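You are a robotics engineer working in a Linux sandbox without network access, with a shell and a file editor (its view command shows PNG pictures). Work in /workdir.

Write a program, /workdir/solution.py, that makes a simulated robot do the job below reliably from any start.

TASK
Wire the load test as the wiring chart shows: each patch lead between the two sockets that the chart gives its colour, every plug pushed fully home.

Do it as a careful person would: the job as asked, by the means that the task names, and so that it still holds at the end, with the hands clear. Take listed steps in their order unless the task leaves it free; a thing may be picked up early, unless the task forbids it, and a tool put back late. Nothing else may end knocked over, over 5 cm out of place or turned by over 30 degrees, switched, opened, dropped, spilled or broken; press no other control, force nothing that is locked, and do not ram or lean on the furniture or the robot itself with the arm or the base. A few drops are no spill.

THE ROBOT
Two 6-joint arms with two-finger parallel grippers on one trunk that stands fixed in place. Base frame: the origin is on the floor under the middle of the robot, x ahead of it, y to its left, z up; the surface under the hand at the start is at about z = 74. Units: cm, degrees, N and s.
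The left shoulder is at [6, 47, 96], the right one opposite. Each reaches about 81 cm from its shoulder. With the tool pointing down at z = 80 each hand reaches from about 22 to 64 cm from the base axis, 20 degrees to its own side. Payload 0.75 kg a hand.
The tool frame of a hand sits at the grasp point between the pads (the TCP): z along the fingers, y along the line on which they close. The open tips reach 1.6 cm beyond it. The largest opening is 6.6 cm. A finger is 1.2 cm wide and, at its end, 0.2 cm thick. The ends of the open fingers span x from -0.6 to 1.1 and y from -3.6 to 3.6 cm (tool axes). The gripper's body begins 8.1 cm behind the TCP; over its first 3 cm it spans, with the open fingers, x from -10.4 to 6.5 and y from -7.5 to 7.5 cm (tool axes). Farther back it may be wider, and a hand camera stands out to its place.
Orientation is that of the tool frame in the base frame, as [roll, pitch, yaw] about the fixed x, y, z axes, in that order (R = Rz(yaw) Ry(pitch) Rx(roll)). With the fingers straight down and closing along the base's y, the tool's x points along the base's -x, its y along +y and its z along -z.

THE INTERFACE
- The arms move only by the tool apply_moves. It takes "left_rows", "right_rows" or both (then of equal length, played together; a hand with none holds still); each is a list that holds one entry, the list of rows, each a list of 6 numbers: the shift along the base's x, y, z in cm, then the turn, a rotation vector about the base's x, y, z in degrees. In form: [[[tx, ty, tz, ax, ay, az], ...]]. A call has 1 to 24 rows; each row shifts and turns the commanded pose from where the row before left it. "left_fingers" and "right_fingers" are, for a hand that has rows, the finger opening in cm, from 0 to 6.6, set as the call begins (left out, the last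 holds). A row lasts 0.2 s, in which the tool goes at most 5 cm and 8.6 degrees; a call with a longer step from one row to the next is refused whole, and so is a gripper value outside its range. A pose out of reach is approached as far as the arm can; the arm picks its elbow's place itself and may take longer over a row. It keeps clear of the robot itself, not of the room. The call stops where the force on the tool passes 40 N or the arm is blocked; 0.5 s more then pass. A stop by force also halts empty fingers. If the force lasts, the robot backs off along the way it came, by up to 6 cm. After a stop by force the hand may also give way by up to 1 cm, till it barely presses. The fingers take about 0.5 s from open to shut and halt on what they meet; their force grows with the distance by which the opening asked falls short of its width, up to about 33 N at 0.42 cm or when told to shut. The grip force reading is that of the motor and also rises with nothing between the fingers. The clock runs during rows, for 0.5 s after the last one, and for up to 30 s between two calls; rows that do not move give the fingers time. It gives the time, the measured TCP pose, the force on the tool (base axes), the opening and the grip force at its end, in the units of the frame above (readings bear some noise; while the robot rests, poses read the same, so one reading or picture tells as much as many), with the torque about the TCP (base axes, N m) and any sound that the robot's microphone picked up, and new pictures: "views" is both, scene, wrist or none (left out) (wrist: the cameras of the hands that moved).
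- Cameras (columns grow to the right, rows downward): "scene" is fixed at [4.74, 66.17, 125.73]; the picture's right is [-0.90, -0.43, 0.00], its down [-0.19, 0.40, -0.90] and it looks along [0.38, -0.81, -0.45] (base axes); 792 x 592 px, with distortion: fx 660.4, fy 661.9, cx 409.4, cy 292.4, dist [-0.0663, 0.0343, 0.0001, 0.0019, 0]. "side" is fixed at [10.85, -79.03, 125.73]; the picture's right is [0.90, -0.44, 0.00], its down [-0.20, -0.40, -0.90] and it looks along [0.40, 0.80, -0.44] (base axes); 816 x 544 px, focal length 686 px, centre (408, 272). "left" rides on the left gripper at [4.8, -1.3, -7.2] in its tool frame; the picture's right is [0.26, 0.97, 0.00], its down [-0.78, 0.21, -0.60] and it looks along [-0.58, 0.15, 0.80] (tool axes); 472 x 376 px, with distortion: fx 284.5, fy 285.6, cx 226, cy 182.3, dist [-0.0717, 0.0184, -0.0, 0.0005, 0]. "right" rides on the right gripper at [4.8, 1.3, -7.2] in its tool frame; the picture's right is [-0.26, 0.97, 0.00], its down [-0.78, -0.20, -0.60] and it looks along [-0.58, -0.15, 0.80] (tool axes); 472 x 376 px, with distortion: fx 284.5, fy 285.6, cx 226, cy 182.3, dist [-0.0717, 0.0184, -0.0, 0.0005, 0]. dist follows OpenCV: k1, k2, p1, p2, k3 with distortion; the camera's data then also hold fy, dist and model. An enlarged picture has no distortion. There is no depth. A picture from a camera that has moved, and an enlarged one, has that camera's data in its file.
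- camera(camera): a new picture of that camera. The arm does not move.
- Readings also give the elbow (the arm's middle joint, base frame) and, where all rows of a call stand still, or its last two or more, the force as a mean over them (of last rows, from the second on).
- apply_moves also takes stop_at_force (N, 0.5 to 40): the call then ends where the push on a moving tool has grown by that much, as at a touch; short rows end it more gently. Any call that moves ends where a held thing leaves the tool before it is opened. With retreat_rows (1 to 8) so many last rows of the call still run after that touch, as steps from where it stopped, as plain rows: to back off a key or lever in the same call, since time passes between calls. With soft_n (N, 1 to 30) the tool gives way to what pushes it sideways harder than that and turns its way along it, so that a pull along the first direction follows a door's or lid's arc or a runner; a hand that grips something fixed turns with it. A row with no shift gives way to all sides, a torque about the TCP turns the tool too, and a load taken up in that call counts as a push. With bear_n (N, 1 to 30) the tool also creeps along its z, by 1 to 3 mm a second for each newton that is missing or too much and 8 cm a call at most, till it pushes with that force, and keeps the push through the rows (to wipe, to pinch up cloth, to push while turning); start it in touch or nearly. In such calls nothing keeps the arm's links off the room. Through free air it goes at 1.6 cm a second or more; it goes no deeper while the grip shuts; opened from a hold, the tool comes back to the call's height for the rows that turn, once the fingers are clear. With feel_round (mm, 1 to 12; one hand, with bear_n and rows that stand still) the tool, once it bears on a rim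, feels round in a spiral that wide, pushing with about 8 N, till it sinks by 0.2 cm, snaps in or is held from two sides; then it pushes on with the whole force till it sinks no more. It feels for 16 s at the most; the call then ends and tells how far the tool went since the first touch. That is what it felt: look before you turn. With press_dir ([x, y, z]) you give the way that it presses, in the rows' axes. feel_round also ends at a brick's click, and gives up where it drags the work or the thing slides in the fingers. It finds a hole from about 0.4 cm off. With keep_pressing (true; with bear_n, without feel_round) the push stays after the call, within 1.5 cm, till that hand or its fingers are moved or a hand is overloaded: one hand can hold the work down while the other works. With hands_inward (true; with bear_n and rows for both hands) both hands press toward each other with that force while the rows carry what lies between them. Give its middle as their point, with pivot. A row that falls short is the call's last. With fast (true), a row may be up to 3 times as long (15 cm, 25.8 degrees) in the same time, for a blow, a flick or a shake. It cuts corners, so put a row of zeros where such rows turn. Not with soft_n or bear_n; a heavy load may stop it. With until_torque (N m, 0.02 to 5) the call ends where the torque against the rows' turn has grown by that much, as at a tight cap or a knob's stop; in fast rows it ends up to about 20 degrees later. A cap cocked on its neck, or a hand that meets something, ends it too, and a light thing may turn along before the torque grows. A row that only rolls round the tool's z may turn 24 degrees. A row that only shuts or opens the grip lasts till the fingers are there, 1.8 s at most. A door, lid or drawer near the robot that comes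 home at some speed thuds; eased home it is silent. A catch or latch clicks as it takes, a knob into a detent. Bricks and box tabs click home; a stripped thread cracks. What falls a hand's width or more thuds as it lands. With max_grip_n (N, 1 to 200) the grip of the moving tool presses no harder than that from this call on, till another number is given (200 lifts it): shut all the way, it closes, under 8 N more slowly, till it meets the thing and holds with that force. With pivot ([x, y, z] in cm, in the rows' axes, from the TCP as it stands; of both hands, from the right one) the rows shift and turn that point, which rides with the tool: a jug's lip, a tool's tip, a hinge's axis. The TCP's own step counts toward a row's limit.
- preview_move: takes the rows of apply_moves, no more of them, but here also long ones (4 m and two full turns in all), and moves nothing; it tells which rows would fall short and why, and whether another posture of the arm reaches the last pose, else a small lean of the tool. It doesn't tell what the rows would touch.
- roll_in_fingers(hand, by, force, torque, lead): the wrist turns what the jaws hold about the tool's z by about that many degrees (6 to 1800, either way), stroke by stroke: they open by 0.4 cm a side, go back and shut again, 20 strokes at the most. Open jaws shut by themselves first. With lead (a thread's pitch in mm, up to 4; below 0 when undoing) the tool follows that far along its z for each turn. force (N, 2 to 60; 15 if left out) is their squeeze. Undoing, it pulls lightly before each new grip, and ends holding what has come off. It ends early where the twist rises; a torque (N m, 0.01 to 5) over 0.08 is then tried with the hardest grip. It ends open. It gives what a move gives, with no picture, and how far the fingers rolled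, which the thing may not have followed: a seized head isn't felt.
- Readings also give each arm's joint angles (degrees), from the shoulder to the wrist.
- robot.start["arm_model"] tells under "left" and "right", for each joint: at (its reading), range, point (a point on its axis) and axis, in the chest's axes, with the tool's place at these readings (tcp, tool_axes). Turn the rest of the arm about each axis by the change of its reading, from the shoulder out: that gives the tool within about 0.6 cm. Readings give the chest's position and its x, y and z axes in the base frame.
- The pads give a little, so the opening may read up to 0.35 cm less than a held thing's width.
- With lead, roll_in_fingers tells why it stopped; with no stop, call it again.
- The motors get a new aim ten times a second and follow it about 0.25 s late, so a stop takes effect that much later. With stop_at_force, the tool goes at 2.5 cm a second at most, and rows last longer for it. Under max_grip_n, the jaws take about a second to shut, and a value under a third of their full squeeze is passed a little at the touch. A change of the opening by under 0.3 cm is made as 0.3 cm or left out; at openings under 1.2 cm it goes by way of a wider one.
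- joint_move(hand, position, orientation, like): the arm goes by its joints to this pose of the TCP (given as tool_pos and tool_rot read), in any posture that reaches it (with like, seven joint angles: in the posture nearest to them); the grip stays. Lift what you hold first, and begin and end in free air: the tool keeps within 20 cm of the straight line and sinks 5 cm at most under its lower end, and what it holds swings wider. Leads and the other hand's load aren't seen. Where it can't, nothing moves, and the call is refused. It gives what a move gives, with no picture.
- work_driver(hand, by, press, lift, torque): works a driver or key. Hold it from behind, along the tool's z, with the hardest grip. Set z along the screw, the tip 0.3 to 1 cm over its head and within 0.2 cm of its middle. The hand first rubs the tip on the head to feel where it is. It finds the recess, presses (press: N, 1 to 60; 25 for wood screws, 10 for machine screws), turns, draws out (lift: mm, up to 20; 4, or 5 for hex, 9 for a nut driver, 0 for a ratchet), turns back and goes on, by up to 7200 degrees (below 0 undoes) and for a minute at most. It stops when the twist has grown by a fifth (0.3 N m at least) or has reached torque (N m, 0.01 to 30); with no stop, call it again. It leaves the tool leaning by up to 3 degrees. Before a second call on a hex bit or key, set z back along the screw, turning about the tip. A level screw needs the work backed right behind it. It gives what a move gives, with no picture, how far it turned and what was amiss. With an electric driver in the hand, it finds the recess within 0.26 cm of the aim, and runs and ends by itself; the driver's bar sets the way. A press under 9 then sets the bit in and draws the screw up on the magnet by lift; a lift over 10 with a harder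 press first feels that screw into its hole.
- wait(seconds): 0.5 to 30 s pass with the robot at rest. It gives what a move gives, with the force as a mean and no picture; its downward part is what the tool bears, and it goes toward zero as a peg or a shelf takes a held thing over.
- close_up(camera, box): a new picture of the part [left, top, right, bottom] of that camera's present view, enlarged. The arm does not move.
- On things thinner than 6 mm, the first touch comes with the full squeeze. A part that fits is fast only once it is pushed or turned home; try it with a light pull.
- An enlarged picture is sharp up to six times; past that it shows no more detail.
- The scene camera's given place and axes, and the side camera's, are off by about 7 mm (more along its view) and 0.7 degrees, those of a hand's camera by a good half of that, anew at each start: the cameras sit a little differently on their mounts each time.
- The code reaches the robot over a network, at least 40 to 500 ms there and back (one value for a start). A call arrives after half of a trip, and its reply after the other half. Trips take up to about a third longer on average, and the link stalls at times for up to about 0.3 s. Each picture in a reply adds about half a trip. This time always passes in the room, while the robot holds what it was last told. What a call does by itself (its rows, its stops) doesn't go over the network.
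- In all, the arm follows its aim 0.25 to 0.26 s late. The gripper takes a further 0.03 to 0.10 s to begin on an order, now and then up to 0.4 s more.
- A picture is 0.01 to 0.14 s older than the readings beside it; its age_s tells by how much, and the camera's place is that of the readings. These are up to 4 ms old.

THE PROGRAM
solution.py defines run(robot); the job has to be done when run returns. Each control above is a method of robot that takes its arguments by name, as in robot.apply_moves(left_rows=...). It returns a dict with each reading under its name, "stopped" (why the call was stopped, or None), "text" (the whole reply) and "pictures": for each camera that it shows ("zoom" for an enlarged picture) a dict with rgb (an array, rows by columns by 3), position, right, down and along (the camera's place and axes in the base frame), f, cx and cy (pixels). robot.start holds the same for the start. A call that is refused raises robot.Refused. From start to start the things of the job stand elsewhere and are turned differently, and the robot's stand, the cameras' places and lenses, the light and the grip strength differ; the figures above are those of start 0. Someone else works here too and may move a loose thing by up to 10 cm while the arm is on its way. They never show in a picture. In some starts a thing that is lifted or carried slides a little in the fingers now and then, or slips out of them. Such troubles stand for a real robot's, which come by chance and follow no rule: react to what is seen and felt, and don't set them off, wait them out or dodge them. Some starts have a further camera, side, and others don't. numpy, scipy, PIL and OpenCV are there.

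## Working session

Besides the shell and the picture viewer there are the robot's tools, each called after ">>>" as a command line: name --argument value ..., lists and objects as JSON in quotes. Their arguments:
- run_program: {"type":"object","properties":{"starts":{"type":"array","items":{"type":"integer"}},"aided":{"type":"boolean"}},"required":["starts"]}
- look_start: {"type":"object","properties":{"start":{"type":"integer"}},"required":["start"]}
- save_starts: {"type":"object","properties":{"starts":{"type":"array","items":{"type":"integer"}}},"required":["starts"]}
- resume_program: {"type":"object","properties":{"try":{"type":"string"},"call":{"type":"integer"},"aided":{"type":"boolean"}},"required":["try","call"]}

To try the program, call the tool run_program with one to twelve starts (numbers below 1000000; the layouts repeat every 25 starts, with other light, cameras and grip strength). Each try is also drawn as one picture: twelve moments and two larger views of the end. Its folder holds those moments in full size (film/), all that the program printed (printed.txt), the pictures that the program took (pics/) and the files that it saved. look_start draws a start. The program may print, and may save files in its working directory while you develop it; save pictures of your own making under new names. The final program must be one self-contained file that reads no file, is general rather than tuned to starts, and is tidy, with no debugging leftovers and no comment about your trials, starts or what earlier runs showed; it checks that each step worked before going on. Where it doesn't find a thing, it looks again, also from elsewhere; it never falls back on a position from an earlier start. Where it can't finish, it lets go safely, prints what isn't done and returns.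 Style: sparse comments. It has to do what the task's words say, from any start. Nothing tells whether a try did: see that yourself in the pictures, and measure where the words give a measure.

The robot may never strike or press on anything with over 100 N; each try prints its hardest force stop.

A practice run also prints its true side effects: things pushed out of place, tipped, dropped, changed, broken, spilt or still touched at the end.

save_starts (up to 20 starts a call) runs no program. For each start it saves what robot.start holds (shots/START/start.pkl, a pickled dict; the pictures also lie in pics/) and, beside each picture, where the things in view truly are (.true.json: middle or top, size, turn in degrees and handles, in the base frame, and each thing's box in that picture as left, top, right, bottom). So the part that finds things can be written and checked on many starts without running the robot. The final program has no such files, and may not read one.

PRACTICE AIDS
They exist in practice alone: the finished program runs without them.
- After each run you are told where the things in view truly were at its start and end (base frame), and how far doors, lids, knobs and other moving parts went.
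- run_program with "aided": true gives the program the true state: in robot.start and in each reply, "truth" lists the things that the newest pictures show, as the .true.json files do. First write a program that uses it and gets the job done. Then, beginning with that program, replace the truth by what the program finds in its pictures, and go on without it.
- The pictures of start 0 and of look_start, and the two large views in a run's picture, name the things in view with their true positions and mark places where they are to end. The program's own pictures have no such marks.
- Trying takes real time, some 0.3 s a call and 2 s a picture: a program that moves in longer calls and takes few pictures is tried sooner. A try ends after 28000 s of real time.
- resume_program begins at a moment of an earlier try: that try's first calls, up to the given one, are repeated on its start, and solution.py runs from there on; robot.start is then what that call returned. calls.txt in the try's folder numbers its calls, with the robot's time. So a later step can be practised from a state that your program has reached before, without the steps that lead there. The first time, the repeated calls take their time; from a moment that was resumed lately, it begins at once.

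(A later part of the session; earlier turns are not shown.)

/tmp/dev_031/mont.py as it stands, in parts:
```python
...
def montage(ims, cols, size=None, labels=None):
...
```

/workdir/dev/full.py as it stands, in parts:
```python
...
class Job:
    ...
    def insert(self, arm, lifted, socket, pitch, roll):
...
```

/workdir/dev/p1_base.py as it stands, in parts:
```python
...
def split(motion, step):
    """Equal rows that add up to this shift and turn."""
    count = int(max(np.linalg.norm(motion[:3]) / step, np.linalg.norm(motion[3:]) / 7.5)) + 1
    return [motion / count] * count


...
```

>>> run_program --starts '[600,601,602,603,604,605,606,607,608,609,610,611]' --aided false

```text
start 600: the program ran to its end; ended at 726 s after 307 calls; force stops 0; side effects: none; picture: runs/032_start600/film.png
truly, at the start (base frame, cm): yellow patch lead middle [24.7, 12.9, 74.5]; yellow patch plug middle [32.5, 20.7, 74.6], turned -57.0 degrees; yellow patch plug middle [35.3, 16.7, 74.6], turned -60.0 degrees; red patch lead middle [26.1, 13.2, 74.2]; red patch plug middle [36.9, 10.1, 74.6], turned -119.0 degrees; red patch plug middle [34.5, 6.0, 74.6], turned -116.0 degrees; green patch lead middle [35.1, 3.1, 74.3]; green patch plug middle [46.5, 5.6, 74.6], turned -84.0 degrees; green patch plug middle [45.4, 1.4, 74.6], turned -88.0 degrees; black patch lead middle [37.3, -6.7, 74.3]; black patch plug middle [48.5, -7.6, 74.6], turned -105.0 degrees; black patch plug middle [47.1, -12.2, 74.6], turned -108.0 degrees; blue patch lead middle [32.9, -30.1, 74.3]; blue patch plug middle [43.7, -27.4, 74.6], turned -89.0 degrees; blue patch plug middle [43.9, -32.2, 74.6], turned -89.0 degrees; mains adapter box middle [39.1, -37.5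, 76.0], turned -6.0 degrees
truly, at the end (base frame, cm): yellow patch lead middle [41.4, 7.5, 76.1]; yellow patch plug middle [50.9, 16.8, 78.0], turned -90.0 degrees; yellow patch plug middle [50.9, -1.4, 78.0], turned -91.0 degrees; red patch lead middle [40.5, 15.5, 76.2]; red patch plug middle [50.9, 21.2, 78.0], turned -90.0 degrees; red patch plug middle [50.9, 9.7, 78.0], turned -90.0 degrees; green patch lead middle [40.3, -18.0, 76.1]; green patch plug middle [50.9, -14.6, 78.0], turned -90.0 degrees; green patch plug middle [50.9, -21.0, 78.0], turned -90.0 degrees; black patch lead middle [40.5, 0.0, 76.3]; black patch plug middle [50.9, 5.3, 78.0], turned -90.0 degrees; black patch plug middle [50.9, -5.8, 78.0], turned -90.0 degrees; blue patch lead middle [40.7, -17.9, 76.5]; blue patch plug middle [50.9, -10.2, 78.0], turned -90.0 degrees; blue patch plug middle [50.9, -25.4, 78.0], turned -90.0 degrees; long thumb nut middle [34.1, 50.6, 79.6], turned -90.0 degrees
truly, parts that move: shipping carton left bottom flap turns from 90 (shut) to 0 (open) degrees: 0 at the start, 0 to 0 on the way, 0 at the end
Trying again: other leads lie too near the yellow plug
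Trying again: other leads lie too near the blue plug
All leads are wired as the chart shows.

start 601: the program ran to its end; ended at 791 s after 338 calls; force stops 0; side effects: none; picture: runs/032_start601/film.png
truly, at the start (base frame, cm): yellow patch lead middle [28.3, 24.6, 74.3]; yellow patch plug middle [39.5, 25.5, 74.6], turned -98.0 degrees; yellow patch plug middle [38.8, 20.7, 74.6], turned -98.0 degrees; red patch lead middle [33.2, 8.8, 74.4]; red patch plug middle [41.9, 15.7, 74.6], turned -67.0 degrees; red patch plug middle [44.1, 11.4, 74.6], turned -63.0 degrees; green patch lead middle [30.1, 8.3, 74.5]; green patch plug middle [41.4, 6.3, 74.6], turned -111.0 degrees; green patch plug middle [38.3, 0.8, 74.6], turned -124.0 degrees; black patch lead middle [35.7, -6.7, 74.3]; black patch plug middle [46.7, -4.9, 74.6], turned -93.0 degrees; black patch plug middle [46.4, -9.6, 74.6], turned -93.0 degrees; blue patch lead middle [32.0, -24.7, 74.3]; blue patch plug middle [42.2, -20.0, 74.6], turned -78.0 degrees; blue patch plug middle [43.2, -24.7, 74.6], turned -78.0 degrees; mains adapter box middle [39.1, -32.5, 76.0], turned -6.0 degrees
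truly, at the end (base frame, cm): yellow patch lead middle [41.8, 13.5, 76.1]; yellow patch plug middle [50.9, 21.8, 78.0], turned -90.0 degrees; yellow patch plug middle [50.9, 3.6, 78.0], turned -90.0 degrees; red patch lead middle [43.5, 16.5, 77.1]; red patch plug middle [50.9, 14.7, 78.0], turned -90.0 degrees; red patch plug middle [50.9, 26.2, 78.0], turned -90.0 degrees; green patch lead middle [40.5, -12.9, 76.6]; green patch plug middle [50.9, -9.6, 78.0], turned -90.0 degrees; green patch plug middle [50.9, -16.0, 78.0], turned -90.0 degrees; black patch lead middle [40.5, 4.7, 76.1]; black patch plug middle [50.9, 10.3, 78.0], turned -90.0 degrees; black patch plug middle [50.9, -0.8, 78.0], turned -90.0 degrees; blue patch lead middle [40.8, -12.9, 76.4]; blue patch plug middle [50.9, -5.2, 78.0], turned -90.0 degrees; blue patch plug middle [50.9, -20.4, 78.0], turned -90.0 degrees; long thumb nut middle [34.1, 55.6, 79.6], turned -90.0 degrees
truly, parts that move: shipping carton left bottom flap turns from 90 (shut) to 0 (open) degrees: 0 at the start, 0 to 0 on the way, 0 at the end
Trying again: other leads lie too near the green plug
Trying again: other leads lie too near the green plug
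Trying again: other leads lie too near the green plug
Trying again: the green plug is not seen where it was
All leads are wired as the chart shows.

start 602: the program ran to its end; ended at 826 s after 325 calls; force stops 0; side effects: none; picture: runs/032_start602/film.png
truly, at the start (base frame, cm): yellow patch lead middle [33.3, 24.7, 74.3]; yellow patch plug middle [43.7, 20.6, 74.6], turned -124.0 degrees; yellow patch plug middle [41.0, 16.6, 74.6], turned -124.0 degrees; red patch lead middle [35.8, 3.0, 74.3]; red patch plug middle [45.0, 9.4, 74.6], turned -68.0 degrees; red patch plug middle [46.8, 5.0, 74.6], turned -68.0 degrees; green patch lead middle [31.3, -5.3, 74.3]; green patch plug middle [41.5, -0.8, 74.6], turned -78.0 degrees; green patch plug middle [42.5, -5.5, 74.6], turned -78.0 degrees; black patch lead middle [36.0, -18.1, 74.3]; black patch plug middle [44.2, -10.6, 74.6], turned -63.0 degrees; black patch plug middle [46.6, -14.7, 74.6], turned -59.0 degrees; blue patch lead middle [32.3, -21.9, 74.4]; blue patch plug middle [43.3, -19.5, 74.6], turned -83.0 degrees; blue patch plug middle [43.2, -23.6, 74.6], turned -89.0 degrees; mains adapter box middle [39.1, -37.5, 76.0], turned -6.0 degrees
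truly, at the end (base frame, cm): yellow patch lead middle [41.4, 8.9, 76.7]; yellow patch plug middle [50.9, 16.8, 78.0], turned -90.0 degrees; yellow patch plug middle [50.9, -1.4, 78.0], turned -91.0 degrees; red patch lead middle [41.0, 13.8, 76.2]; red patch plug middle [50.9, 21.2, 78.0], turned -90.0 degrees; red patch plug middle [50.9, 9.7, 78.0], turned -90.0 degrees; green patch lead middle [40.7, -16.3, 76.4]; green patch plug middle [50.9, -14.6, 78.0], turned -90.0 degrees; green patch plug middle [50.9, -21.0, 78.0], turned -90.0 degrees; black patch lead middle [40.4, -0.1, 76.3]; black patch plug middle [50.9, 5.3, 78.0], turned -90.0 degrees; black patch plug middle [50.9, -5.8, 78.0], turned -90.0 degrees; blue patch lead middle [40.8, -17.0, 76.3]; blue patch plug middle [50.9, -10.2, 78.0], turned -90.0 degrees; blue patch plug middle [50.9, -25.4, 78.0], turned -90.0 degrees; long thumb nut middle [34.1, 50.6, 79.6], turned -90.0 degrees
truly, parts that move: shipping carton left bottom flap turns from 90 (shut) to 0 (open) degrees: 0 at the start, 0 to 0 on the way, 0 at the end
Trying again: a blue plug is not to be seen
Trying again: other leads lie too near the blue plug
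Trying again: other leads lie too near the blue plug
All leads are wired as the chart shows.

start 603: the program ran to its end; ended at 680 s after 288 calls; force stops 0; side effects: none; picture: runs/032_start603/film.png
truly, at the start (base frame, cm): yellow patch lead middle [28.9, 30.0, 74.3]; yellow patch plug middle [39.4, 33.6, 74.6], turned -84.0 degrees; yellow patch plug middle [40.0, 28.9, 74.6], turned -84.0 degrees; red patch lead middle [28.5, 19.2, 74.3]; red patch plug middle [39.4, 21.6, 74.6], turned -90.0 degrees; red patch plug middle [39.4, 16.8, 74.6], turned -90.0 degrees; green patch lead middle [38.4, 4.1, 74.4]; green patch plug middle [46.3, 11.8, 74.6], turned -58.0 degrees; green patch plug middle [48.9, 7.8, 74.6], turned -58.0 degrees; black patch lead middle [27.1, 5.0, 74.3]; black patch plug middle [38.0, 2.2, 74.6], turned -117.0 degrees; black patch plug middle [35.8, -2.1, 74.6], turned -117.0 degrees; blue patch lead middle [33.5, -19.7, 74.3]; blue patch plug middle [42.7, -13.3, 74.6], turned -68.0 degrees; blue patch plug middle [44.5, -17.7, 74.6], turned -68.0 degrees; mains adapter box middle [39.1, -27.5, 76.0], turned -6.0 degrees
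truly, at the end (base frame, cm): yellow patch lead middle [41.4, 18.1, 76.2]; yellow patch plug middle [50.9, 26.8, 78.0], turned -90.0 degrees; yellow patch plug middle [50.9, 8.6, 78.0], turned -90.0 degrees; red patch lead middle [40.5, 25.1, 76.2]; red patch plug middle [50.9, 31.2, 78.0], turned -90.0 degrees; red patch plug middle [50.9, 19.7, 78.0], turned -90.0 degrees; green patch lead middle [40.3, -7.9, 76.2]; green patch plug middle [50.9, -4.6, 78.0], turned -91.0 degrees; green patch plug middle [50.9, -11.0, 78.0], turned -90.0 degrees; black patch lead middle [40.5, 9.8, 76.2]; black patch plug middle [50.9, 15.3, 78.0], turned -90.0 degrees; black patch plug middle [50.9, 4.2, 78.0], turned -90.0 degrees; blue patch lead middle [40.8, -7.8, 76.2]; blue patch plug middle [51.0, -0.2, 78.0], turned -90.0 degrees; blue patch plug middle [50.9, -15.4, 78.0], turned -90.0 degrees; shipping carton left bottom flap middle [29.1, -43.5, 74.8], turned to 0.0 degrees (shut 90.0, open 0.0)
truly, parts that move: shipping carton left bottom flap turns from 90 (shut) to 0 (open) degrees: 0 at the start, 0 to 0 on the way, 0 at the end
Trying again: other leads lie too near the yellow plug
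Trying again: other leads lie too near the blue plug
All leads are wired as the chart shows.

start 604: the program ran to its end; ended at 675 s after 291 calls; force stops 0; side effects: none; picture: runs/032_start604/film.png
truly, at the start (base frame, cm): yellow patch lead middle [30.3, 24.8, 74.3]; yellow patch plug middle [41.5, 24.0, 74.6], turned -107.0 degrees; yellow patch plug middle [40.1, 19.4, 74.6], turned -107.0 degrees; red patch lead middle [35.7, 6.1, 74.3]; red patch plug middle [46.6, 8.3, 74.6], turned -91.0 degrees; red patch plug middle [46.5, 3.5, 74.6], turned -91.0 degrees; green patch lead middle [39.6, -10.2, 74.3]; green patch plug middle [49.0, -11.4, 74.6], turned -88.0 degrees; green patch plug middle [49.2, -16.2, 74.6], turned -88.0 degrees; black patch lead middle [28.0, -17.9, 74.3]; black patch plug middle [37.0, -11.1, 74.6], turned -65.0 degrees; black patch plug middle [39.0, -15.5, 74.6], turned -65.0 degrees; blue patch lead middle [31.8, -24.7, 74.3]; blue patch plug middle [42.7, -22.0, 74.6], turned -89.0 degrees; blue patch plug middle [42.8, -26.8, 74.6], turned -89.0 degrees; mains adapter box middle [39.1, -37.5, 76.0], turned -6.0 degrees
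truly, at the end (base frame, cm): yellow patch lead middle [41.3, 8.6, 76.6]; yellow patch plug middle [50.9, 16.8, 78.0], turned -90.0 degrees; yellow patch plug middle [50.9, -1.4, 78.0], turned -90.0 degrees; red patch lead middle [41.2, 13.4, 76.2]; red patch plug middle [50.9, 21.2, 78.0], turned -90.0 degrees; red patch plug middle [50.9, 9.7, 78.0], turned -90.0 degrees; green patch lead middle [41.4, -14.5, 76.1]; green patch plug middle [50.9, -14.6, 78.0], turned -90.0 degrees; green patch plug middle [50.9, -21.0, 78.0], turned -90.0 degrees; black patch lead middle [40.4, -0.1, 76.3]; black patch plug middle [50.9, 5.3, 78.0], turned -89.0 degrees; black patch plug middle [50.9, -5.8, 78.0], turned -90.0 degrees; blue patch lead middle [40.7, -17.6, 76.4]; blue patch plug middle [50.9, -10.2, 78.0], turned -90.0 degrees; blue patch plug middle [50.9, -25.4, 78.0], turned -90.0 degrees; mains adapter box middle [39.1, -37.5, 76.0], turned -6.0 degrees
truly, parts that move: shipping carton left bottom flap turns from 90 (shut) to 0 (open) degrees: 0 at the start, 0 to 0 on the way, 0 at the end
Trying again: other leads lie too near the blue plug
All leads are wired as the chart shows.

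start 605: the program ran to its end; ended at 842 s after 342 calls; force stops 0; side effects: none; picture: runs/032_start605/film.png
truly, at the start (base frame, cm): yellow patch lead middle [29.0, 14.7, 74.3]; yellow patch plug middle [38.0, 21.4, 74.6], turned -66.0 degrees; yellow patch plug middle [40.0, 17.1, 74.6], turned -66.0 degrees; red patch lead middle [35.5, 8.6, 74.3]; red patch plug middle [46.5, 10.5, 74.6], turned -93.0 degrees; red patch plug middle [46.2, 5.7, 74.6], turned -93.0 degrees; green patch lead middle [26.8, -0.4, 74.3]; green patch plug middle [37.9, -0.4, 74.6], turned -102.0 degrees; green patch plug middle [37.0, -5.2, 74.6], turned -104.0 degrees; black patch lead middle [37.0, -4.7, 74.3]; black patch plug middle [48.2, -4.0, 74.6], turned -99.0 degrees; black patch plug middle [47.4, -8.7, 74.6], turned -99.0 degrees; blue patch lead middle [31.5, -22.6, 74.3]; blue patch plug middle [41.7, -18.0, 74.6], turned -78.0 degrees; blue patch plug middle [42.7, -22.7, 74.6], turned -78.0 degrees; mains adapter box middle [39.1, -37.5, 76.0], turned -6.0 degrees
truly, at the end (base frame, cm): yellow patch lead middle [41.9, 9.7, 76.7]; yellow patch plug middle [50.9, 16.8, 78.0], turned -90.0 degrees; yellow patch plug middle [50.9, -1.4, 78.0], turned -90.0 degrees; red patch lead middle [40.7, 14.2, 76.2]; red patch plug middle [50.9, 21.2, 78.0], turned -89.0 degrees; red patch plug middle [50.9, 9.7, 78.0], turned -90.0 degrees; green patch lead middle [40.2, -18.0, 76.2]; green patch plug middle [51.0, -14.6, 78.0], turned -90.0 degrees; green patch plug middle [51.0, -21.0, 78.0], turned -90.0 degrees; black patch lead middle [40.5, -0.8, 76.2]; black patch plug middle [50.9, 5.3, 78.0], turned -89.0 degrees; black patch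 plug middle [51.0, -5.8, 78.0], turned -90.0 degrees; blue patch lead middle [40.8, -17.8, 76.2]; blue patch plug middle [51.0, -10.2, 78.0], turned -90.0 degrees; blue patch plug middle [51.0, -25.4, 78.0], turned -90.0 degrees; long thumb nut middle [34.0, 50.6, 79.6], turned -90.0 degrees
truly, parts that move: shipping carton left bottom flap turns from 90 (shut) to 0 (open) degrees: 0 at the start, 0 to 0 on the way, 0 at the end
Trying again: other leads lie too near the yellow plug
Trying again: other leads lie too near the black plug
Trying again: the plug sits badly in the fingers
All leads are wired as the chart shows.

start 606: the program ran to its end; ended at 3240 s after 1292 calls; force stops 0; side effects: none; picture: runs/032_start606/film.png
truly, at the start (base frame, cm): yellow patch lead middle [32.0, 26.7, 74.4]; yellow patch plug middle [42.3, 30.8, 74.6], turned -81.0 degrees; yellow patch plug middle [43.2, 26.5, 74.6], turned -82.0 degrees; red patch lead middle [29.5, 21.6, 74.4]; red patch plug middle [40.5, 19.9, 74.6], turned -109.0 degrees; red patch plug middle [39.1, 16.4, 74.6], turned -105.0 degrees; green patch lead middle [26.7, 3.4, 74.3]; green patch plug middle [35.9, 9.7, 74.6], turned -69.0 degrees; green patch plug middle [37.8, 5.1, 74.6], turned -69.0 degrees; black patch lead middle [35.1, 8.8, 74.2]; black patch plug middle [46.2, 10.2, 74.6], turned -95.0 degrees; black patch plug middle [45.8, 5.4, 74.6], turned -95.0 degrees; blue patch lead middle [27.3, -9.8, 74.3]; blue patch plug middle [38.5, -10.3, 74.6], turned -105.0 degrees; blue patch plug middle [37.3, -15.0, 74.6], turned -105.0 degrees; mains adapter box middle [39.1, -27.5, 76.0], turned -6.0 degrees
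truly, at the end (base frame, cm): yellow patch lead middle [41.3, 17.6, 76.1]; yellow patch plug middle [50.9, 26.8, 78.0], turned -90.0 degrees; yellow patch plug middle [50.9, 8.6, 78.0], turned -90.0 degrees; red patch lead middle [45.9, 26.4, 78.2]; red patch plug middle [50.5, 35.1, 75.5], turned -175.0 degrees; red patch plug middle [50.6, 31.2, 78.0], turned 90.0 degrees; green patch lead middle [40.3, -7.0, 76.3]; green patch plug middle [50.9, -4.6, 78.0], turned -90.0 degrees; green patch plug middle [50.9, -11.0, 78.0], turned -90.0 degrees; black patch lead middle [40.5, 9.9, 76.2]; black patch plug middle [50.9, 15.3, 78.0], turned -90.0 degrees; black patch plug middle [51.0, 4.2, 78.0], turned -90.0 degrees; blue patch lead middle [40.8, -7.8, 76.1]; blue patch plug middle [50.9, -0.2, 78.0], turned -90.0 degrees; blue patch plug middle [50.9, -15.4, 78.0], turned -90.0 degrees; shipping carton left bottom flap middle [29.1, -43.5, 74.8], turned to 0.0 degrees (shut 90.0, open 0.0)
truly, parts that move: shipping carton left bottom flap turns from 90 (shut) to 0 (open) degrees: 0 at the start, 0 to 0 on the way, 0 at the end
lead cannot be drawn out
Trying again: a red plug is not to be seen
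Trying again: the red lead cannot be drawn out
Trying again: a red plug is not to be seen
Trying again: the red lead cannot be drawn out
Trying again: a red plug is not to be seen
Trying again: the red lead cannot be drawn out
Trying again: a red plug is not to be seen
Trying again: the red lead cannot be drawn out
Trying again: a red plug is not to be seen
Trying again: the red lead cannot be drawn out
Trying again: a red plug is not to be seen
Trying again: the red lead cannot be drawn out
Trying again: a red plug is not to be seen
Trying again: the red lead cannot be drawn out
Trying again: a red plug is not to be seen
Trying again: the red lead cannot be drawn out
Trying again: a red plug is not to be seen
Trying again: the red lead cannot be drawn out
Trying again: a red plug is not to be seen
Trying again: the red lead cannot be drawn out
Trying again: a red plug is not to be seen
Trying again: the red lead cannot be drawn out
Trying again: a red plug is not to be seen
Trying again: the red lead cannot be drawn out
Trying again: a red plug is not to be seen
Trying again: the red lead cannot be drawn out
Trying again: a red plug is not to be seen
Trying again: the red lead cannot be drawn out
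Trying again: a red plug is not to be seen
Trying again: the red lead cannot be drawn out
Trying again: a red plug is not to be seen
Trying again: the red lead cannot be drawn out
Trying again: a red plug is not to be seen
Trying again: the red lead cannot be drawn out
Trying again: a red plug is not to be seen
Trying again: the red lead cannot be drawn out
Trying again: a red plug is not to be seen
Trying again: the red lead cannot be drawn out
Trying again: a red plug is not to be seen
Trying again: the red lead cannot be drawn out
Trying again: a red plug is not to be seen
Trying again: the red lead cannot be drawn out
Trying again: a red plug is not to be seen
Trying again: the red lead cannot be drawn out
Trying again: a red plug is not to be seen
Trying again: the red lead cannot be drawn out
Trying again: a red plug is not to be seen
Trying again: the red lead cannot be drawn out
Trying again: a red plug is not to be seen
Trying again: the red lead cannot be drawn out
Trying again: a red plug is not to be seen
Trying again: the red lead cannot be drawn out
Trying again: a red plug is not to be seen
Trying again: the red lead cannot be drawn out
Not done: red plug in socket 3 from the left

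start 607: the program ran to its end; ended at 894 s after 336 calls; force stops 0; side effects: none; picture: runs/032_start607/film.png
truly, at the start (base frame, cm): yellow patch lead middle [31.9, 27.2, 74.3]; yellow patch plug middle [42.6, 24.0, 74.6], turned -120.0 degrees; yellow patch plug middle [40.2, 19.8, 74.6], turned -120.0 degrees; red patch lead middle [26.4, 7.2, 74.3]; red patch plug middle [36.9, 10.9, 74.6], turned -83.0 degrees; red patch plug middle [37.5, 6.2, 74.6], turned -83.0 degrees; green patch lead middle [36.7, -2.0, 74.3]; green patch plug middle [44.7, 5.9, 74.6], turned -58.0 degrees; green patch plug middle [47.2, 1.9, 74.6], turned -58.0 degrees; black patch lead middle [29.4, -10.4, 74.3]; black patch plug middle [40.6, -10.7, 74.6], turned -104.0 degrees; black patch plug middle [39.5, -15.3, 74.6], turned -104.0 degrees; blue patch lead middle [29.2, -17.8, 74.3]; blue patch plug middle [39.9, -21.2, 74.6], turned -120.0 degrees; blue patch plug middle [37.5, -25.4, 74.6], turned -120.0 degrees; mains adapter box middle [39.1, -37.5, 76.0], turned -6.0 degrees
truly, at the end (base frame, cm): yellow patch lead middle [41.2, 7.8, 76.4]; yellow patch plug middle [50.9, 16.8, 78.0], turned -90.0 degrees; yellow patch plug middle [50.9, -1.4, 78.0], turned -90.0 degrees; red patch lead middle [40.5, 15.5, 76.1]; red patch plug middle [50.9, 21.2, 78.0], turned -90.0 degrees; red patch plug middle [50.9, 9.7, 78.0], turned -90.0 degrees; green patch lead middle [40.2, -17.8, 76.1]; green patch plug middle [50.9, -14.6, 78.0], turned -90.0 degrees; green patch plug middle [50.9, -21.0, 78.0], turned -90.0 degrees; black patch lead middle [40.5, -0.1, 76.2]; black patch plug middle [50.9, 5.3, 78.0], turned -90.0 degrees; black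 patch plug middle [50.9, -5.8, 78.0], turned -90.0 degrees; blue patch lead middle [40.8, -17.9, 76.4]; blue patch plug middle [50.9, -10.2, 78.0], turned -90.0 degrees; blue patch plug middle [50.9, -25.4, 78.0], turned -90.0 degrees; long thumb nut middle [34.1, 50.6, 79.6], turned -90.0 degrees
truly, parts that move: shipping carton left bottom flap turns from 90 (shut) to 0 (open) degrees: 0 at the start, 0 to 0 on the way, 0 at the end
Trying again: other leads lie too near the yellow plug
Trying again: something is in the way of the black plug
All leads are wired as the chart shows.

start 608: the program ran to its end; ended at 751 s after 298 calls; force stops 0; side effects: none; picture: runs/032_start608/film.png
truly, at the start (base frame, cm): yellow patch lead middle [29.7, 19.5, 74.3]; yellow patch plug middle [40.6, 22.2, 74.6], turned -86.0 degrees; yellow patch plug middle [40.5, 18.7, 74.6], turned -85.0 degrees; red patch lead middle [29.4, 15.3, 74.4]; red patch plug middle [40.2, 12.9, 74.6], turned -113.0 degrees; red patch plug middle [38.6, 9.3, 74.6], turned -112.0 degrees; green patch lead middle [36.1, -7.4, 74.3]; green patch plug middle [44.5, 0.0, 74.6], turned -61.0 degrees; green patch plug middle [46.8, -4.2, 74.6], turned -61.0 degrees; black patch lead middle [29.4, -12.7, 74.4]; black patch plug middle [40.3, -10.9, 74.6], turned -92.0 degrees; black patch plug middle [40.4, -15.9, 74.6], turned -95.0 degrees; blue patch lead middle [35.5, -31.9, 74.3]; blue patch plug middle [43.9, -24.6, 74.6], turned -60.0 degrees; blue patch plug middle [46.3, -28.8, 74.6], turned -60.0 degrees; burnt power module middle [34.1, 39.0, 74.9], turned -84.0 degrees
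truly, at the end (base frame, cm): yellow patch lead middle [41.4, 8.1, 76.1]; yellow patch plug middle [50.9, 16.8, 78.0], turned -90.0 degrees; yellow patch plug middle [50.9, -1.4, 78.0], turned -91.0 degrees; red patch lead middle [41.5, 15.7, 76.7]; red patch plug middle [50.9, 21.2, 78.0], turned 90.0 degrees; red patch plug middle [50.9, 9.7, 78.0], turned 90.0 degrees; green patch lead middle [40.2, -17.9, 76.2]; green patch plug middle [50.9, -14.6, 78.0], turned -90.0 degrees; green patch plug middle [50.9, -21.0, 78.0], turned -90.0 degrees; black patch lead middle [40.4, -0.2, 76.2]; black patch plug middle [50.9, 5.3, 78.0], turned -90.0 degrees; black patch plug middle [50.9, -5.8, 78.0], turned -90.0 degrees; blue patch lead middle [40.8, -17.6, 76.2]; blue patch plug middle [50.9, -10.2, 78.0], turned -89.0 degrees; blue patch plug middle [50.9, -25.4, 78.0], turned -90.0 degrees; long thumb nut middle [34.1, 50.6, 79.6], turned -90.0 degrees
truly, parts that move: shipping carton left bottom flap turns from 90 (shut) to 0 (open) degrees: 0 at the start, 0 to 0 on the way, 0 at the end
Trying again: the red plug is not seen where it was
All leads are wired as the chart shows.

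start 609: the program ran to its end; ended at 924 s after 334 calls; force stops 0; side effects: none; picture: runs/032_start609/film.png
truly, at the start (base frame, cm): yellow patch lead middle [33.5, 26.0, 74.3]; yellow patch plug middle [43.9, 21.9, 74.6], turned -124.0 degrees; yellow patch plug middle [41.1, 17.9, 74.6], turned -124.0 degrees; red patch lead middle [26.2, 5.1, 74.5]; red patch plug middle [35.7, 11.3, 74.6], turned -71.0 degrees; red patch plug middle [37.0, 6.7, 74.6], turned -65.0 degrees; green patch lead middle [32.9, -0.7, 74.4]; green patch plug middle [44.1, -1.4, 74.6], turned -103.0 degrees; green patch plug middle [42.7, -6.0, 74.6], turned -106.0 degrees; black patch lead middle [29.2, -11.7, 74.3]; black patch plug middle [40.4, -10.8, 74.6], turned -98.0 degrees; black patch plug middle [39.7, -15.5, 74.6], turned -98.0 degrees; blue patch lead middle [24.9, -20.6, 74.3]; blue patch plug middle [36.0, -19.0, 74.6], turned -94.0 degrees; blue patch plug middle [35.7, -23.8, 74.6], turned -94.0 degrees; mains adapter box middle [39.1, -37.5, 76.0], turned -6.0 degrees
truly, at the end (base frame, cm): yellow patch lead middle [41.2, 7.6, 76.5]; yellow patch plug middle [50.9, 16.8, 78.0], turned -90.0 degrees; yellow patch plug middle [50.9, -1.4, 78.0], turned -90.0 degrees; red patch lead middle [40.6, 15.1, 76.1]; red patch plug middle [50.9, 21.2, 78.0], turned -90.0 degrees; red patch plug middle [50.9, 9.7, 78.0], turned -90.0 degrees; green patch lead middle [40.5, -15.8, 76.1]; green patch plug middle [50.9, -14.6, 78.0], turned -91.0 degrees; green patch plug middle [50.9, -21.0, 78.0], turned -91.0 degrees; black patch lead middle [40.5, 0.5, 76.3]; black patch plug middle [50.9, 5.3, 78.0], turned -90.0 degrees; black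 patch plug middle [50.9, -5.8, 78.0], turned -90.0 degrees; blue patch lead middle [40.7, -17.8, 76.5]; blue patch plug middle [50.9, -10.2, 78.0], turned -90.0 degrees; blue patch plug middle [50.9, -25.4, 78.0], turned -90.0 degrees; burnt power module middle [34.1, 39.0, 74.9], turned -84.0 degrees
truly, parts that move: shipping carton left bottom flap turns from 90 (shut) to 0 (open) degrees: 0 at the start, 0 to 0 on the way, 0 at the end
Trying again: the black plug is not seen where it was
Trying again: a black plug is not to be seen
Trying again: something is in the way of the black plug
All leads are wired as the chart shows.

start 610: the program ran to its end; ended at 877 s after 328 calls; force stops 0; side effects: none; picture: runs/032_start610/film.png
truly, at the start (base frame, cm): yellow patch lead middle [35.0, 18.0, 74.3]; yellow patch plug middle [44.8, 23.3, 74.6], turned -75.0 degrees; yellow patch plug middle [46.1, 18.6, 74.6], turned -75.0 degrees; red patch lead middle [30.0, 6.3, 74.3]; red patch plug middle [40.2, 10.9, 74.6], turned -78.0 degrees; red patch plug middle [41.2, 6.2, 74.6], turned -78.0 degrees; green patch lead middle [33.8, -5.8, 74.3]; green patch plug middle [42.7, 1.0, 74.6], turned -65.0 degrees; green patch plug middle [44.7, -3.4, 74.6], turned -65.0 degrees; black patch lead middle [32.6, -12.8, 74.4]; black patch plug middle [43.3, -9.7, 74.6], turned -83.0 degrees; black patch plug middle [43.7, -14.2, 74.6], turned -92.0 degrees; blue patch lead middle [34.9, -16.9, 74.3]; blue patch plug middle [44.9, -21.9, 74.6], turned -129.0 degrees; blue patch plug middle [41.9, -25.7, 74.6], turned -128.0 degrees; burnt power module middle [34.1, 39.0, 74.9], turned -84.0 degrees
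truly, at the end (base frame, cm): yellow patch lead middle [41.2, 7.8, 76.6]; yellow patch plug middle [50.9, 16.8, 78.0], turned -90.0 degrees; yellow patch plug middle [50.9, -1.4, 78.0], turned -91.0 degrees; red patch lead middle [40.5, 15.4, 76.1]; red patch plug middle [50.9, 21.2, 78.0], turned -90.0 degrees; red patch plug middle [50.9, 9.7, 78.0], turned -90.0 degrees; green patch lead middle [40.2, -17.9, 76.2]; green patch plug middle [50.9, -14.6, 78.0], turned -90.0 degrees; green patch plug middle [50.9, -21.0, 78.0], turned -90.0 degrees; black patch lead middle [40.5, -0.2, 75.9]; black patch plug middle [50.9, 5.3, 78.0], turned -90.0 degrees; black patch plug middle [50.9, -5.8, 78.0], turned -90.0 degrees; blue patch lead middle [40.8, -17.8, 76.2]; blue patch plug middle [50.9, -10.2, 78.0], turned -90.0 degrees; blue patch plug middle [50.9, -25.4, 78.0], turned -90.0 degrees; long thumb nut middle [34.1, 50.6, 79.6], turned -90.0 degrees
truly, parts that move: shipping carton left bottom flap turns from 90 (shut) to 0 (open) degrees: 0 at the start, 0 to 0 on the way, 0 at the end
All leads are wired as the chart shows.

start 611: the program ran to its end; ended at 761 s after 281 calls; force stops 0; side effects: none; picture: runs/032_start611/film.png
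truly, at the start (base frame, cm): yellow patch lead middle [28.0, 5.8, 74.3]; yellow patch plug middle [37.2, 12.0, 74.6], turned -69.0 degrees; yellow patch plug middle [39.0, 7.5, 74.6], turned -69.0 degrees; red patch lead middle [36.6, 4.3, 74.2]; red patch plug middle [47.0, 8.7, 74.6], turned -103.0 degrees; red patch plug middle [45.9, 4.0, 74.6], turned -103.0 degrees; green patch lead middle [33.3, -8.3, 74.3]; green patch plug middle [44.2, -5.4, 74.6], turned -88.0 degrees; green patch plug middle [44.3, -10.2, 74.6], turned -88.0 degrees; black patch lead middle [34.4, -20.2, 74.3]; black patch plug middle [44.9, -16.5, 74.6], turned -83.0 degrees; black patch plug middle [45.5, -21.2, 74.6], turned -83.0 degrees; blue patch lead middle [32.6, -38.2, 74.3]; blue patch plug middle [43.7, -36.8, 74.6], turned -96.0 degrees; blue patch plug middle [43.3, -41.6, 74.6], turned -96.0 degrees; mains adapter box middle [39.1, -47.5, 76.0], turned -6.0 degrees
truly, at the end (base frame, cm): yellow patch lead middle [41.3, -2.4, 76.3]; yellow patch plug middle [50.9, 6.8, 78.0], turned -90.0 degrees; yellow patch plug middle [50.9, -11.4, 78.0], turned -90.0 degrees; red patch lead middle [41.3, 3.1, 76.1]; red patch plug middle [50.9, 11.2, 78.0], turned -90.0 degrees; red patch plug middle [50.9, -0.3, 78.0], turned -90.0 degrees; green patch lead middle [40.2, -28.0, 76.2]; green patch plug middle [50.9, -24.6, 78.0], turned -90.0 degrees; green patch plug middle [50.9, -31.0, 78.0], turned -90.0 degrees; black patch lead middle [40.4, -10.2, 76.2]; black patch plug middle [50.9, -4.7, 78.0], turned -90.0 degrees; black patch plug middle [50.9, -15.8, 78.0], turned -90.0 degrees; blue patch lead middle [40.7, -28.0, 76.6]; blue patch plug middle [50.9, -20.2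, 78.0], turned -90.0 degrees; blue patch plug middle [50.9, -35.4, 78.0], turned -90.0 degrees; long thumb nut middle [34.1, 40.6, 79.6], turned -90.0 degrees
Trying again: other leads lie too near the blue plug
All leads are wired as the chart shows.
```

View /workdir/runs/032_start606/film.png

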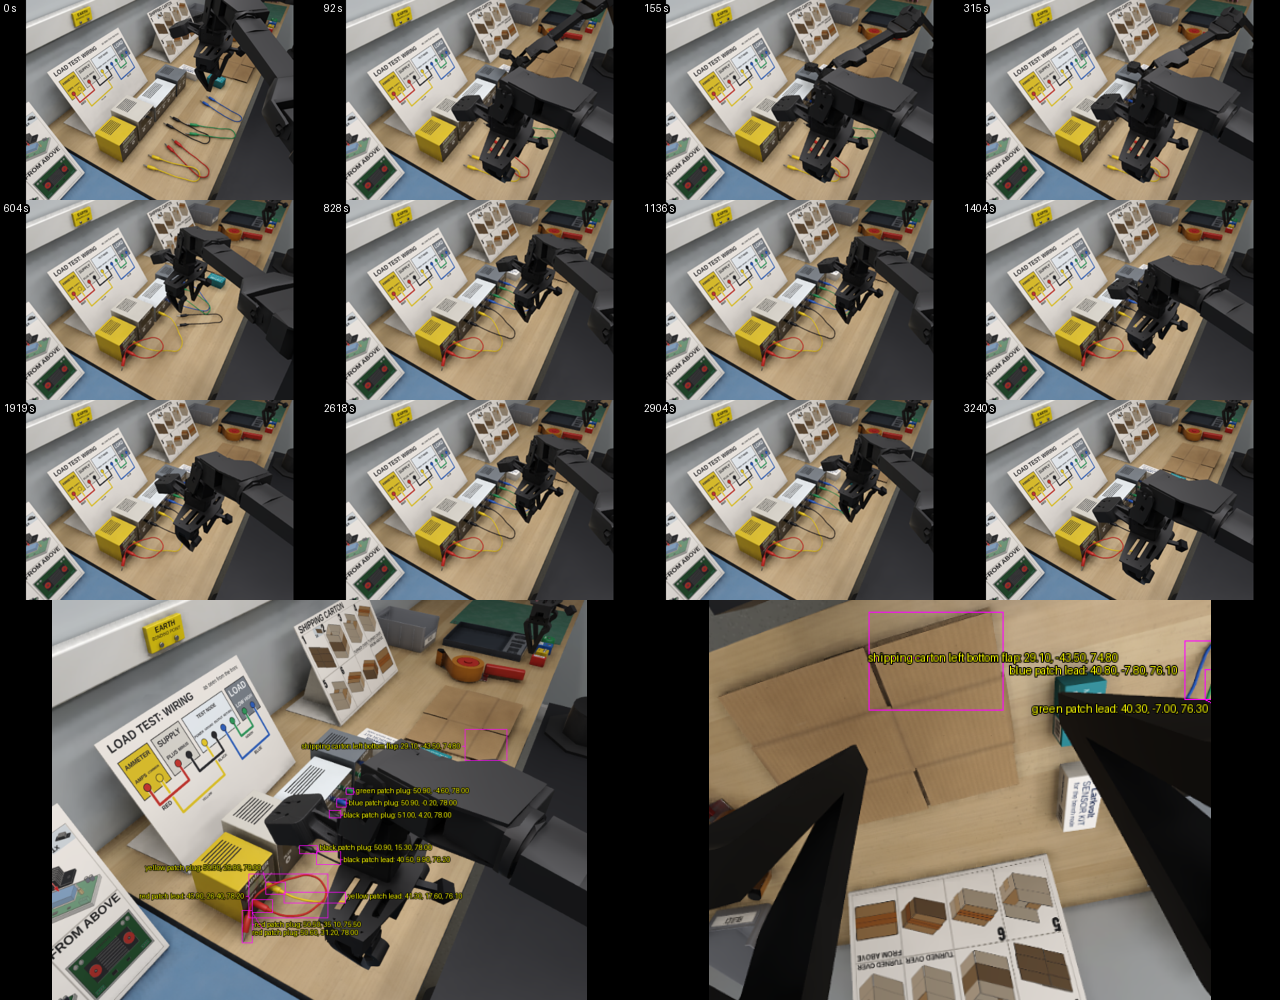

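```bash
cd /workdir; cp solution.py /tmp/solution_032.py; head -20 runs/032_start606/printed.txt; ls runs/032_start606 runs/032_start606/film; ls runs/032_start606/pics | wc -l; sed -n 1,3p runs/032_start606/calls.txt | cut -c1-200; cat dev/nv.py; cat /tmp/look.py
```

```text
Trying again: something is in the way of the green plug
Trying again: the black plug is not seen where it was
Trying again: the red plug is not seen where it was
Trying again: other leads lie too near the red plug
Trying again: a red plug is not to be seen
Trying again: the red lead cannot be drawn out
Trying again: a red plug is not to be seen
Trying again: the red lead cannot be drawn out
Trying again: a red plug is not to be seen
Trying again: the red lead cannot be drawn out
Trying again: a red plug is not to be seen
Trying again: the red lead cannot be drawn out
Trying again: a red plug is not to be seen
Trying again: the red lead cannot be drawn out
Trying again: a red plug is not to be seen
Trying again: the red lead cannot be drawn out
Trying again: a red plug is not to be seen
Trying again: the red lead cannot be drawn out
Trying again: a red plug is not to be seen
Trying again: the red lead cannot be drawn out
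runs/032_start606:
calls.txt
film
film.png
pics
printed.txt
solution.py

runs/032_start606/film:
00_0s.png
01_92s.png
02_155s.png
03_315s.png
04_604s.png
05_828s.png
06_1136s.png
07_1404s.png
08_1919s.png
09_2618s.png
10_2904s.png
11_3240s.png
2162
1 2.7 s apply_moves
2 4.6 s apply_moves
3 6.9 s apply_moves
import sys; sys.path.insert(0,'/workdir/dev')
import pickle,glob,cv2,numpy as np
from full import *
from mont import montage
np.set_printoptions(precision=2,suppress=True,linewidth=170)
_c={}
def load(d):
    if d not in _c: _c[d]=pickle.load(open(f'/workdir/runs/{d}/notes.pkl','rb'))
    return _c[d]
def notes(pat,*tags):
    out=[]
    for p in sorted(glob.glob(f'/workdir/runs/{pat}/notes.pkl')):
        d=p.split('/')[-2]
        for n in load(d):
            if not tags or n['tag'] in tags:
                n['run']=d; n['id']=f"{d[:3]}s{d[9:]}#{n['n']}"
                if 'view' in n and n['view'].clear is None: n['view'].clear=np.ones(n['view'].rgb.shape[:2],np.float32)
                out.append(n)
    return out
def bgr(v,gamma=1.0,k=1):
    im=v.rgb[...,::-1].copy()
    if gamma!=1: im=(255*(im/255.)**gamma).astype(np.uint8)
    if k!=1: im=cv2.resize(im,None,fx=k,fy=k,interpolation=cv2.INTER_CUBIC)
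    return im
def dots(im,uv,col=(255,0,255),r=1,k=1):
    for u in np.reshape(uv,(-1,2)): cv2.circle(im,tuple(np.round(((u+.5)*k-.5)*16).astype(int)),r*16,col,-1,cv2.LINE_AA,4)
def show(ims,cols,size=None,labels=None,f='a'): cv2.imwrite(f'/workdir/v/{f}.png',montage([i[::-1,::-1].copy() for i in ims],cols,size,labels))
if __name__=='__main__':
    N=[n for n in notes(sys.argv[1]) if 'view' in n and (n['tag'] in sys.argv[2].split(',') or str(n['n']) in sys.argv[2].split(','))]
    a,b=(map(int,sys.argv[5].split(':')) if len(sys.argv)>5 else (0,99)); N=N[a:b]
    w=int(sys.argv[4]); show([bgr(n['view'],.8) for n in N],int(sys.argv[3]),(w,int(w*376/472)),[n['id'][3:]+n['tag'] for n in N])
import sys; sys.path.insert(0,'/workdir/dev')
import nv
from nv import *
ims=[];labs=[]
for a in sys.argv[1:]:
    d,k=a.split('#'); k=int(k); N=notes(d); i=[j for j,n in enumerate(N) if n['tag']=='wire' and n['n']==k][0]; V=[]
    for m in N[i+1:]:
        if m['tag']=='state': break
        if 'view' in m: V.append(m)
    V=(V[:3]+V[3:][-1:]+V[-1:]*3)[:4]
    ims+=[bgr(m['view'],.8) for m in V]; labs+=[m['id'][3:]+m['tag'] for m in V]
show(ims,4,(320,255),labs)
```

```bash
cd /workdir && ls runs/032_start606/pics | grep png | sed -n 1,170p | tr '\n' ' '; echo; awk '$2>300 && $2<620' runs/032_start606/calls.txt | awk '{printf "%s:%s:%s ", $1,int($2),substr($4,1,2)}'; cat dev/mont.py
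```

```text
000_left.png 000_right.png 000_scene.png 000_side.png 002_left.png 003_left.png 005_left.png 006_left.png 007_left.png 010_right.png 011_right.png 013_right.png 014_right.png 015_right.png 019_left.png 020_zoom.png 023_right.png 024_right.png 034_zoom.png 037_zoom.png 058_right.png 060_right.png 061_right.png 069_zoom.png 071_zoom.png 086_right.png 087_right.png 088_right.png 090_right.png 092_right.png 098_zoom.png 1000_left.png 1001_left.png 1002_left.png 1003_left.png 1004_left.png 1005_left.png 1007_left.png 1008_left.png 1009_left.png 1010_left.png 1011_left.png 1012_left.png 1013_left.png 1014_left.png 1015_left.png 1016_left.png 1017_left.png 1018_left.png 1019_left.png 101_zoom.png 1020_left.png 1021_left.png 1022_left.png 1023_left.png 1024_left.png 1025_left.png 1026_left.png 1027_left.png 1028_left.png 1029_left.png 1030_left.png 1031_left.png 1032_left.png 1033_left.png 1034_left.png 1035_left.png 1036_left.png 1037_left.png 1038_left.png 1039_left.png 103_zoom.png 1040_left.png 1041_left.png 1042_left.png 1043_left.png 1044_left.png 1045_left.png 1046_left.png 1047_left.png 1048_left.png 1049_left.png 1050_left.png 1051_left.png 1052_left.png 1053_left.png 1054_left.png 1055_left.png 1056_left.png 1058_left.png 1059_left.png 1060_left.png 1061_left.png 1062_left.png 1063_left.png 1064_left.png 1065_left.png 1066_left.png 1067_left.png 1068_left.png 1069_left.png 1070_left.png 1071_left.png 1072_left.png 1073_left.png 1074_left.png 1075_left.png 1076_left.png 1077_left.png 1078_left.png 1079_left.png 1080_left.png 1081_left.png 1082_left.png 1083_left.png 1084_left.png 1085_left.png 1086_left.png 1087_left.png 1088_left.png 1089_left.png 1090_left.png 1091_left.png 1092_left.png 1093_left.png 1094_left.png 1095_left.png 1096_left.png 1097_left.png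 1098_left.png 1099_left.png 1100_left.png 1101_left.png 1102_left.png 1103_left.png 1104_left.png 1105_left.png 1106_left.png 1107_left.png 1108_left.png 1109_left.png 1110_left.png 1112_left.png 1113_left.png 1114_left.png 1115_left.png 1116_left.png 1117_left.png 1118_left.png 1119_left.png 1120_left.png 1121_left.png 1122_left.png 1123_left.png 1124_left.png 1125_left.png 1126_left.png 1127_left.png 1128_left.png 1129_left.png 1130_left.png 1131_left.png 1132_left.png 1133_left.png 1134_left.png 1135_left.png 1136_left.png 1137_left.png 1138_left.png 1139_left.png 
121:301:ap 122:302:ap 123:303:ap 124:308:ap 125:309:cl 126:315:ap 127:315:cl 128:320:ap 129:321:ap 130:324:ap 131:326:ap 132:328:ap 133:330:ap 134:332:ap 135:335:ap 136:337:ap 137:339:ap 138:341:ap 139:343:ap 140:347:ap 141:350:ap 142:354:ap 143:357:ap 144:360:ap 145:362:ap 146:363:ap 147:364:ap 148:365:ap 149:369:ap 150:369:cl 151:376:ap 152:376:cl 153:381:ap 154:382:ap 155:385:ap 156:387:ap 157:389:ap 158:390:ap 159:392:ap 160:396:ap 161:397:ap 162:399:ap 163:401:ap 164:403:ap 165:405:ap 166:410:ap 167:413:ap 168:417:ap 169:418:ap 170:420:ap 171:421:ap 172:425:ap 173:425:cl 174:431:ap 175:431:cl 176:436:ap 177:438:ap 178:440:ap 179:441:ap 180:443:ap 181:443:cl 182:449:ap 183:450:cl 184:456:ap 185:456:cl 186:461:ap 187:463:ap 188:465:ap 189:466:ap 190:468:ap 191:468:cl 192:474:ap 193:474:cl 194:479:ap 195:481:ap 196:483:ap 197:484:ap 198:487:ap 199:488:ap 200:490:ap 201:492:ap 202:495:ap 203:496:ap 204:498:ap 205:499:ap 206:501:ap 207:504:ap 208:507:ap 209:510:ap 210:514:ap 211:517:ap 212:519:ap 213:520:ap 214:522:ap 215:523:ap 216:525:ap 217:527:ap 218:528:ap 219:530:ap 220:535:ap 221:538:ap 222:542:ap 223:544:ap 224:545:ap 225:547:ap 226:548:ap 227:552:ap 228:552:cl 229:559:ap 230:559:cl 231:564:ap 232:566:ap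 233:568:ap 234:569:ap 235:571:ap 236:573:ap 237:574:ap 238:577:ap 239:581:ap 240:584:ap 241:586:ap 242:587:ap 243:589:ap 244:591:ap 245:593:ap 246:596:ap 247:600:ap 248:603:ap 249:607:ap 250:610:ap 251:613:ap 252:615:ap 253:617:ap import cv2, numpy as np, sys
def montage(ims, cols, size=None, labels=None):
    if size is None: size=(max(i.shape[1] for i in ims), max(i.shape[0] for i in ims))
    out=[]
    for k,i in enumerate(ims):
        if i.ndim==2: i=cv2.cvtColor(i,cv2.COLOR_GRAY2BGR)
        s=min(size[0]/i.shape[1], size[1]/i.shape[0])
        j=cv2.resize(i,None,fx=s,fy=s,interpolation=cv2.INTER_AREA if s<1 else cv2.INTER_CUBIC) if abs(s-1)>1e-6 else i
        c=np.zeros((size[1],size[0],3),np.uint8); c[:min(j.shape[0],size[1]),:min(j.shape[1],size[0])]=j[:size[1],:size[0]]
        if labels: 
            cv2.putText(c,str(labels[k]),(4,16),0,0.55,(0,0,0),3); cv2.putText(c,str(labels[k]),(4,16),0,0.55,(255,255,255),1)
        out.append(c)
    while len(out)%cols: out.append(np.zeros_like(out[0]))
    return np.vstack([np.hstack(out[r:r+cols]) for r in range(0,len(out),cols)])
if __name__=='__main__':
    o,cols=sys.argv[1],int(sys.argv[2]); fs=sys.argv[3:]
    size=None
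    if 'x' in fs[0] and fs[0].replace('x','').isdigit(): size=tuple(map(int,fs[0].split('x'))); fs=fs[1:]
    cv2.imwrite(o,montage([cv2.imread(f) for f in fs],cols,size,[f.split('/')[-3][-8:]+'/'+f.split('/')[-1][:-4] if f.count('/')>1 else f for f in fs]))
```

```bash
cd /workdir && cat > /tmp/pv.py <<'E'
import sys,glob,cv2,re
sys.path.insert(0,'/workdir/dev')
from mont import montage
run,a,b,cols,w=sys.argv[1],*map(int,sys.argv[2:6])
fs=sorted((int(re.match(r'\d+',f.split('/')[-1]).group()),f) for f in glob.glob(f'/workdir/runs/{run}/pics/*.png'))
fs=[(n,f) for n,f in fs if a<=n<=b and ('zoom' in f)<=(len(sys.argv)<7 or 'z' in sys.argv[6])]
if len(sys.argv)>7: fs=[(n,f) for n,f in fs if str(n) in sys.argv[7].split(',')]
print([f.split('/')[-1] for n,f in fs])
cv2.imwrite('/workdir/v/a.png',montage([(255*(cv2.imread(f)[::-1,::-1]/255.)**.8).astype('uint8') for n,f in fs],cols,(w,int(w*376/472)),[f.split('/')[-1][:-4] for n,f in fs]))
E
python3 /tmp/pv.py 032_start606 160 250 5 300 z
```

```text
['174_left.png', '176_left.png', '177_left.png', '185_zoom.png', '187_zoom.png', '201_left.png', '202_left.png', '203_left.png', '210_zoom.png', '212_zoom.png', '219_zoom.png', '221_zoom.png', '223_zoom.png', '230_zoom.png', '232_zoom.png', '247_left.png', '248_left.png', '249_left.png']
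```

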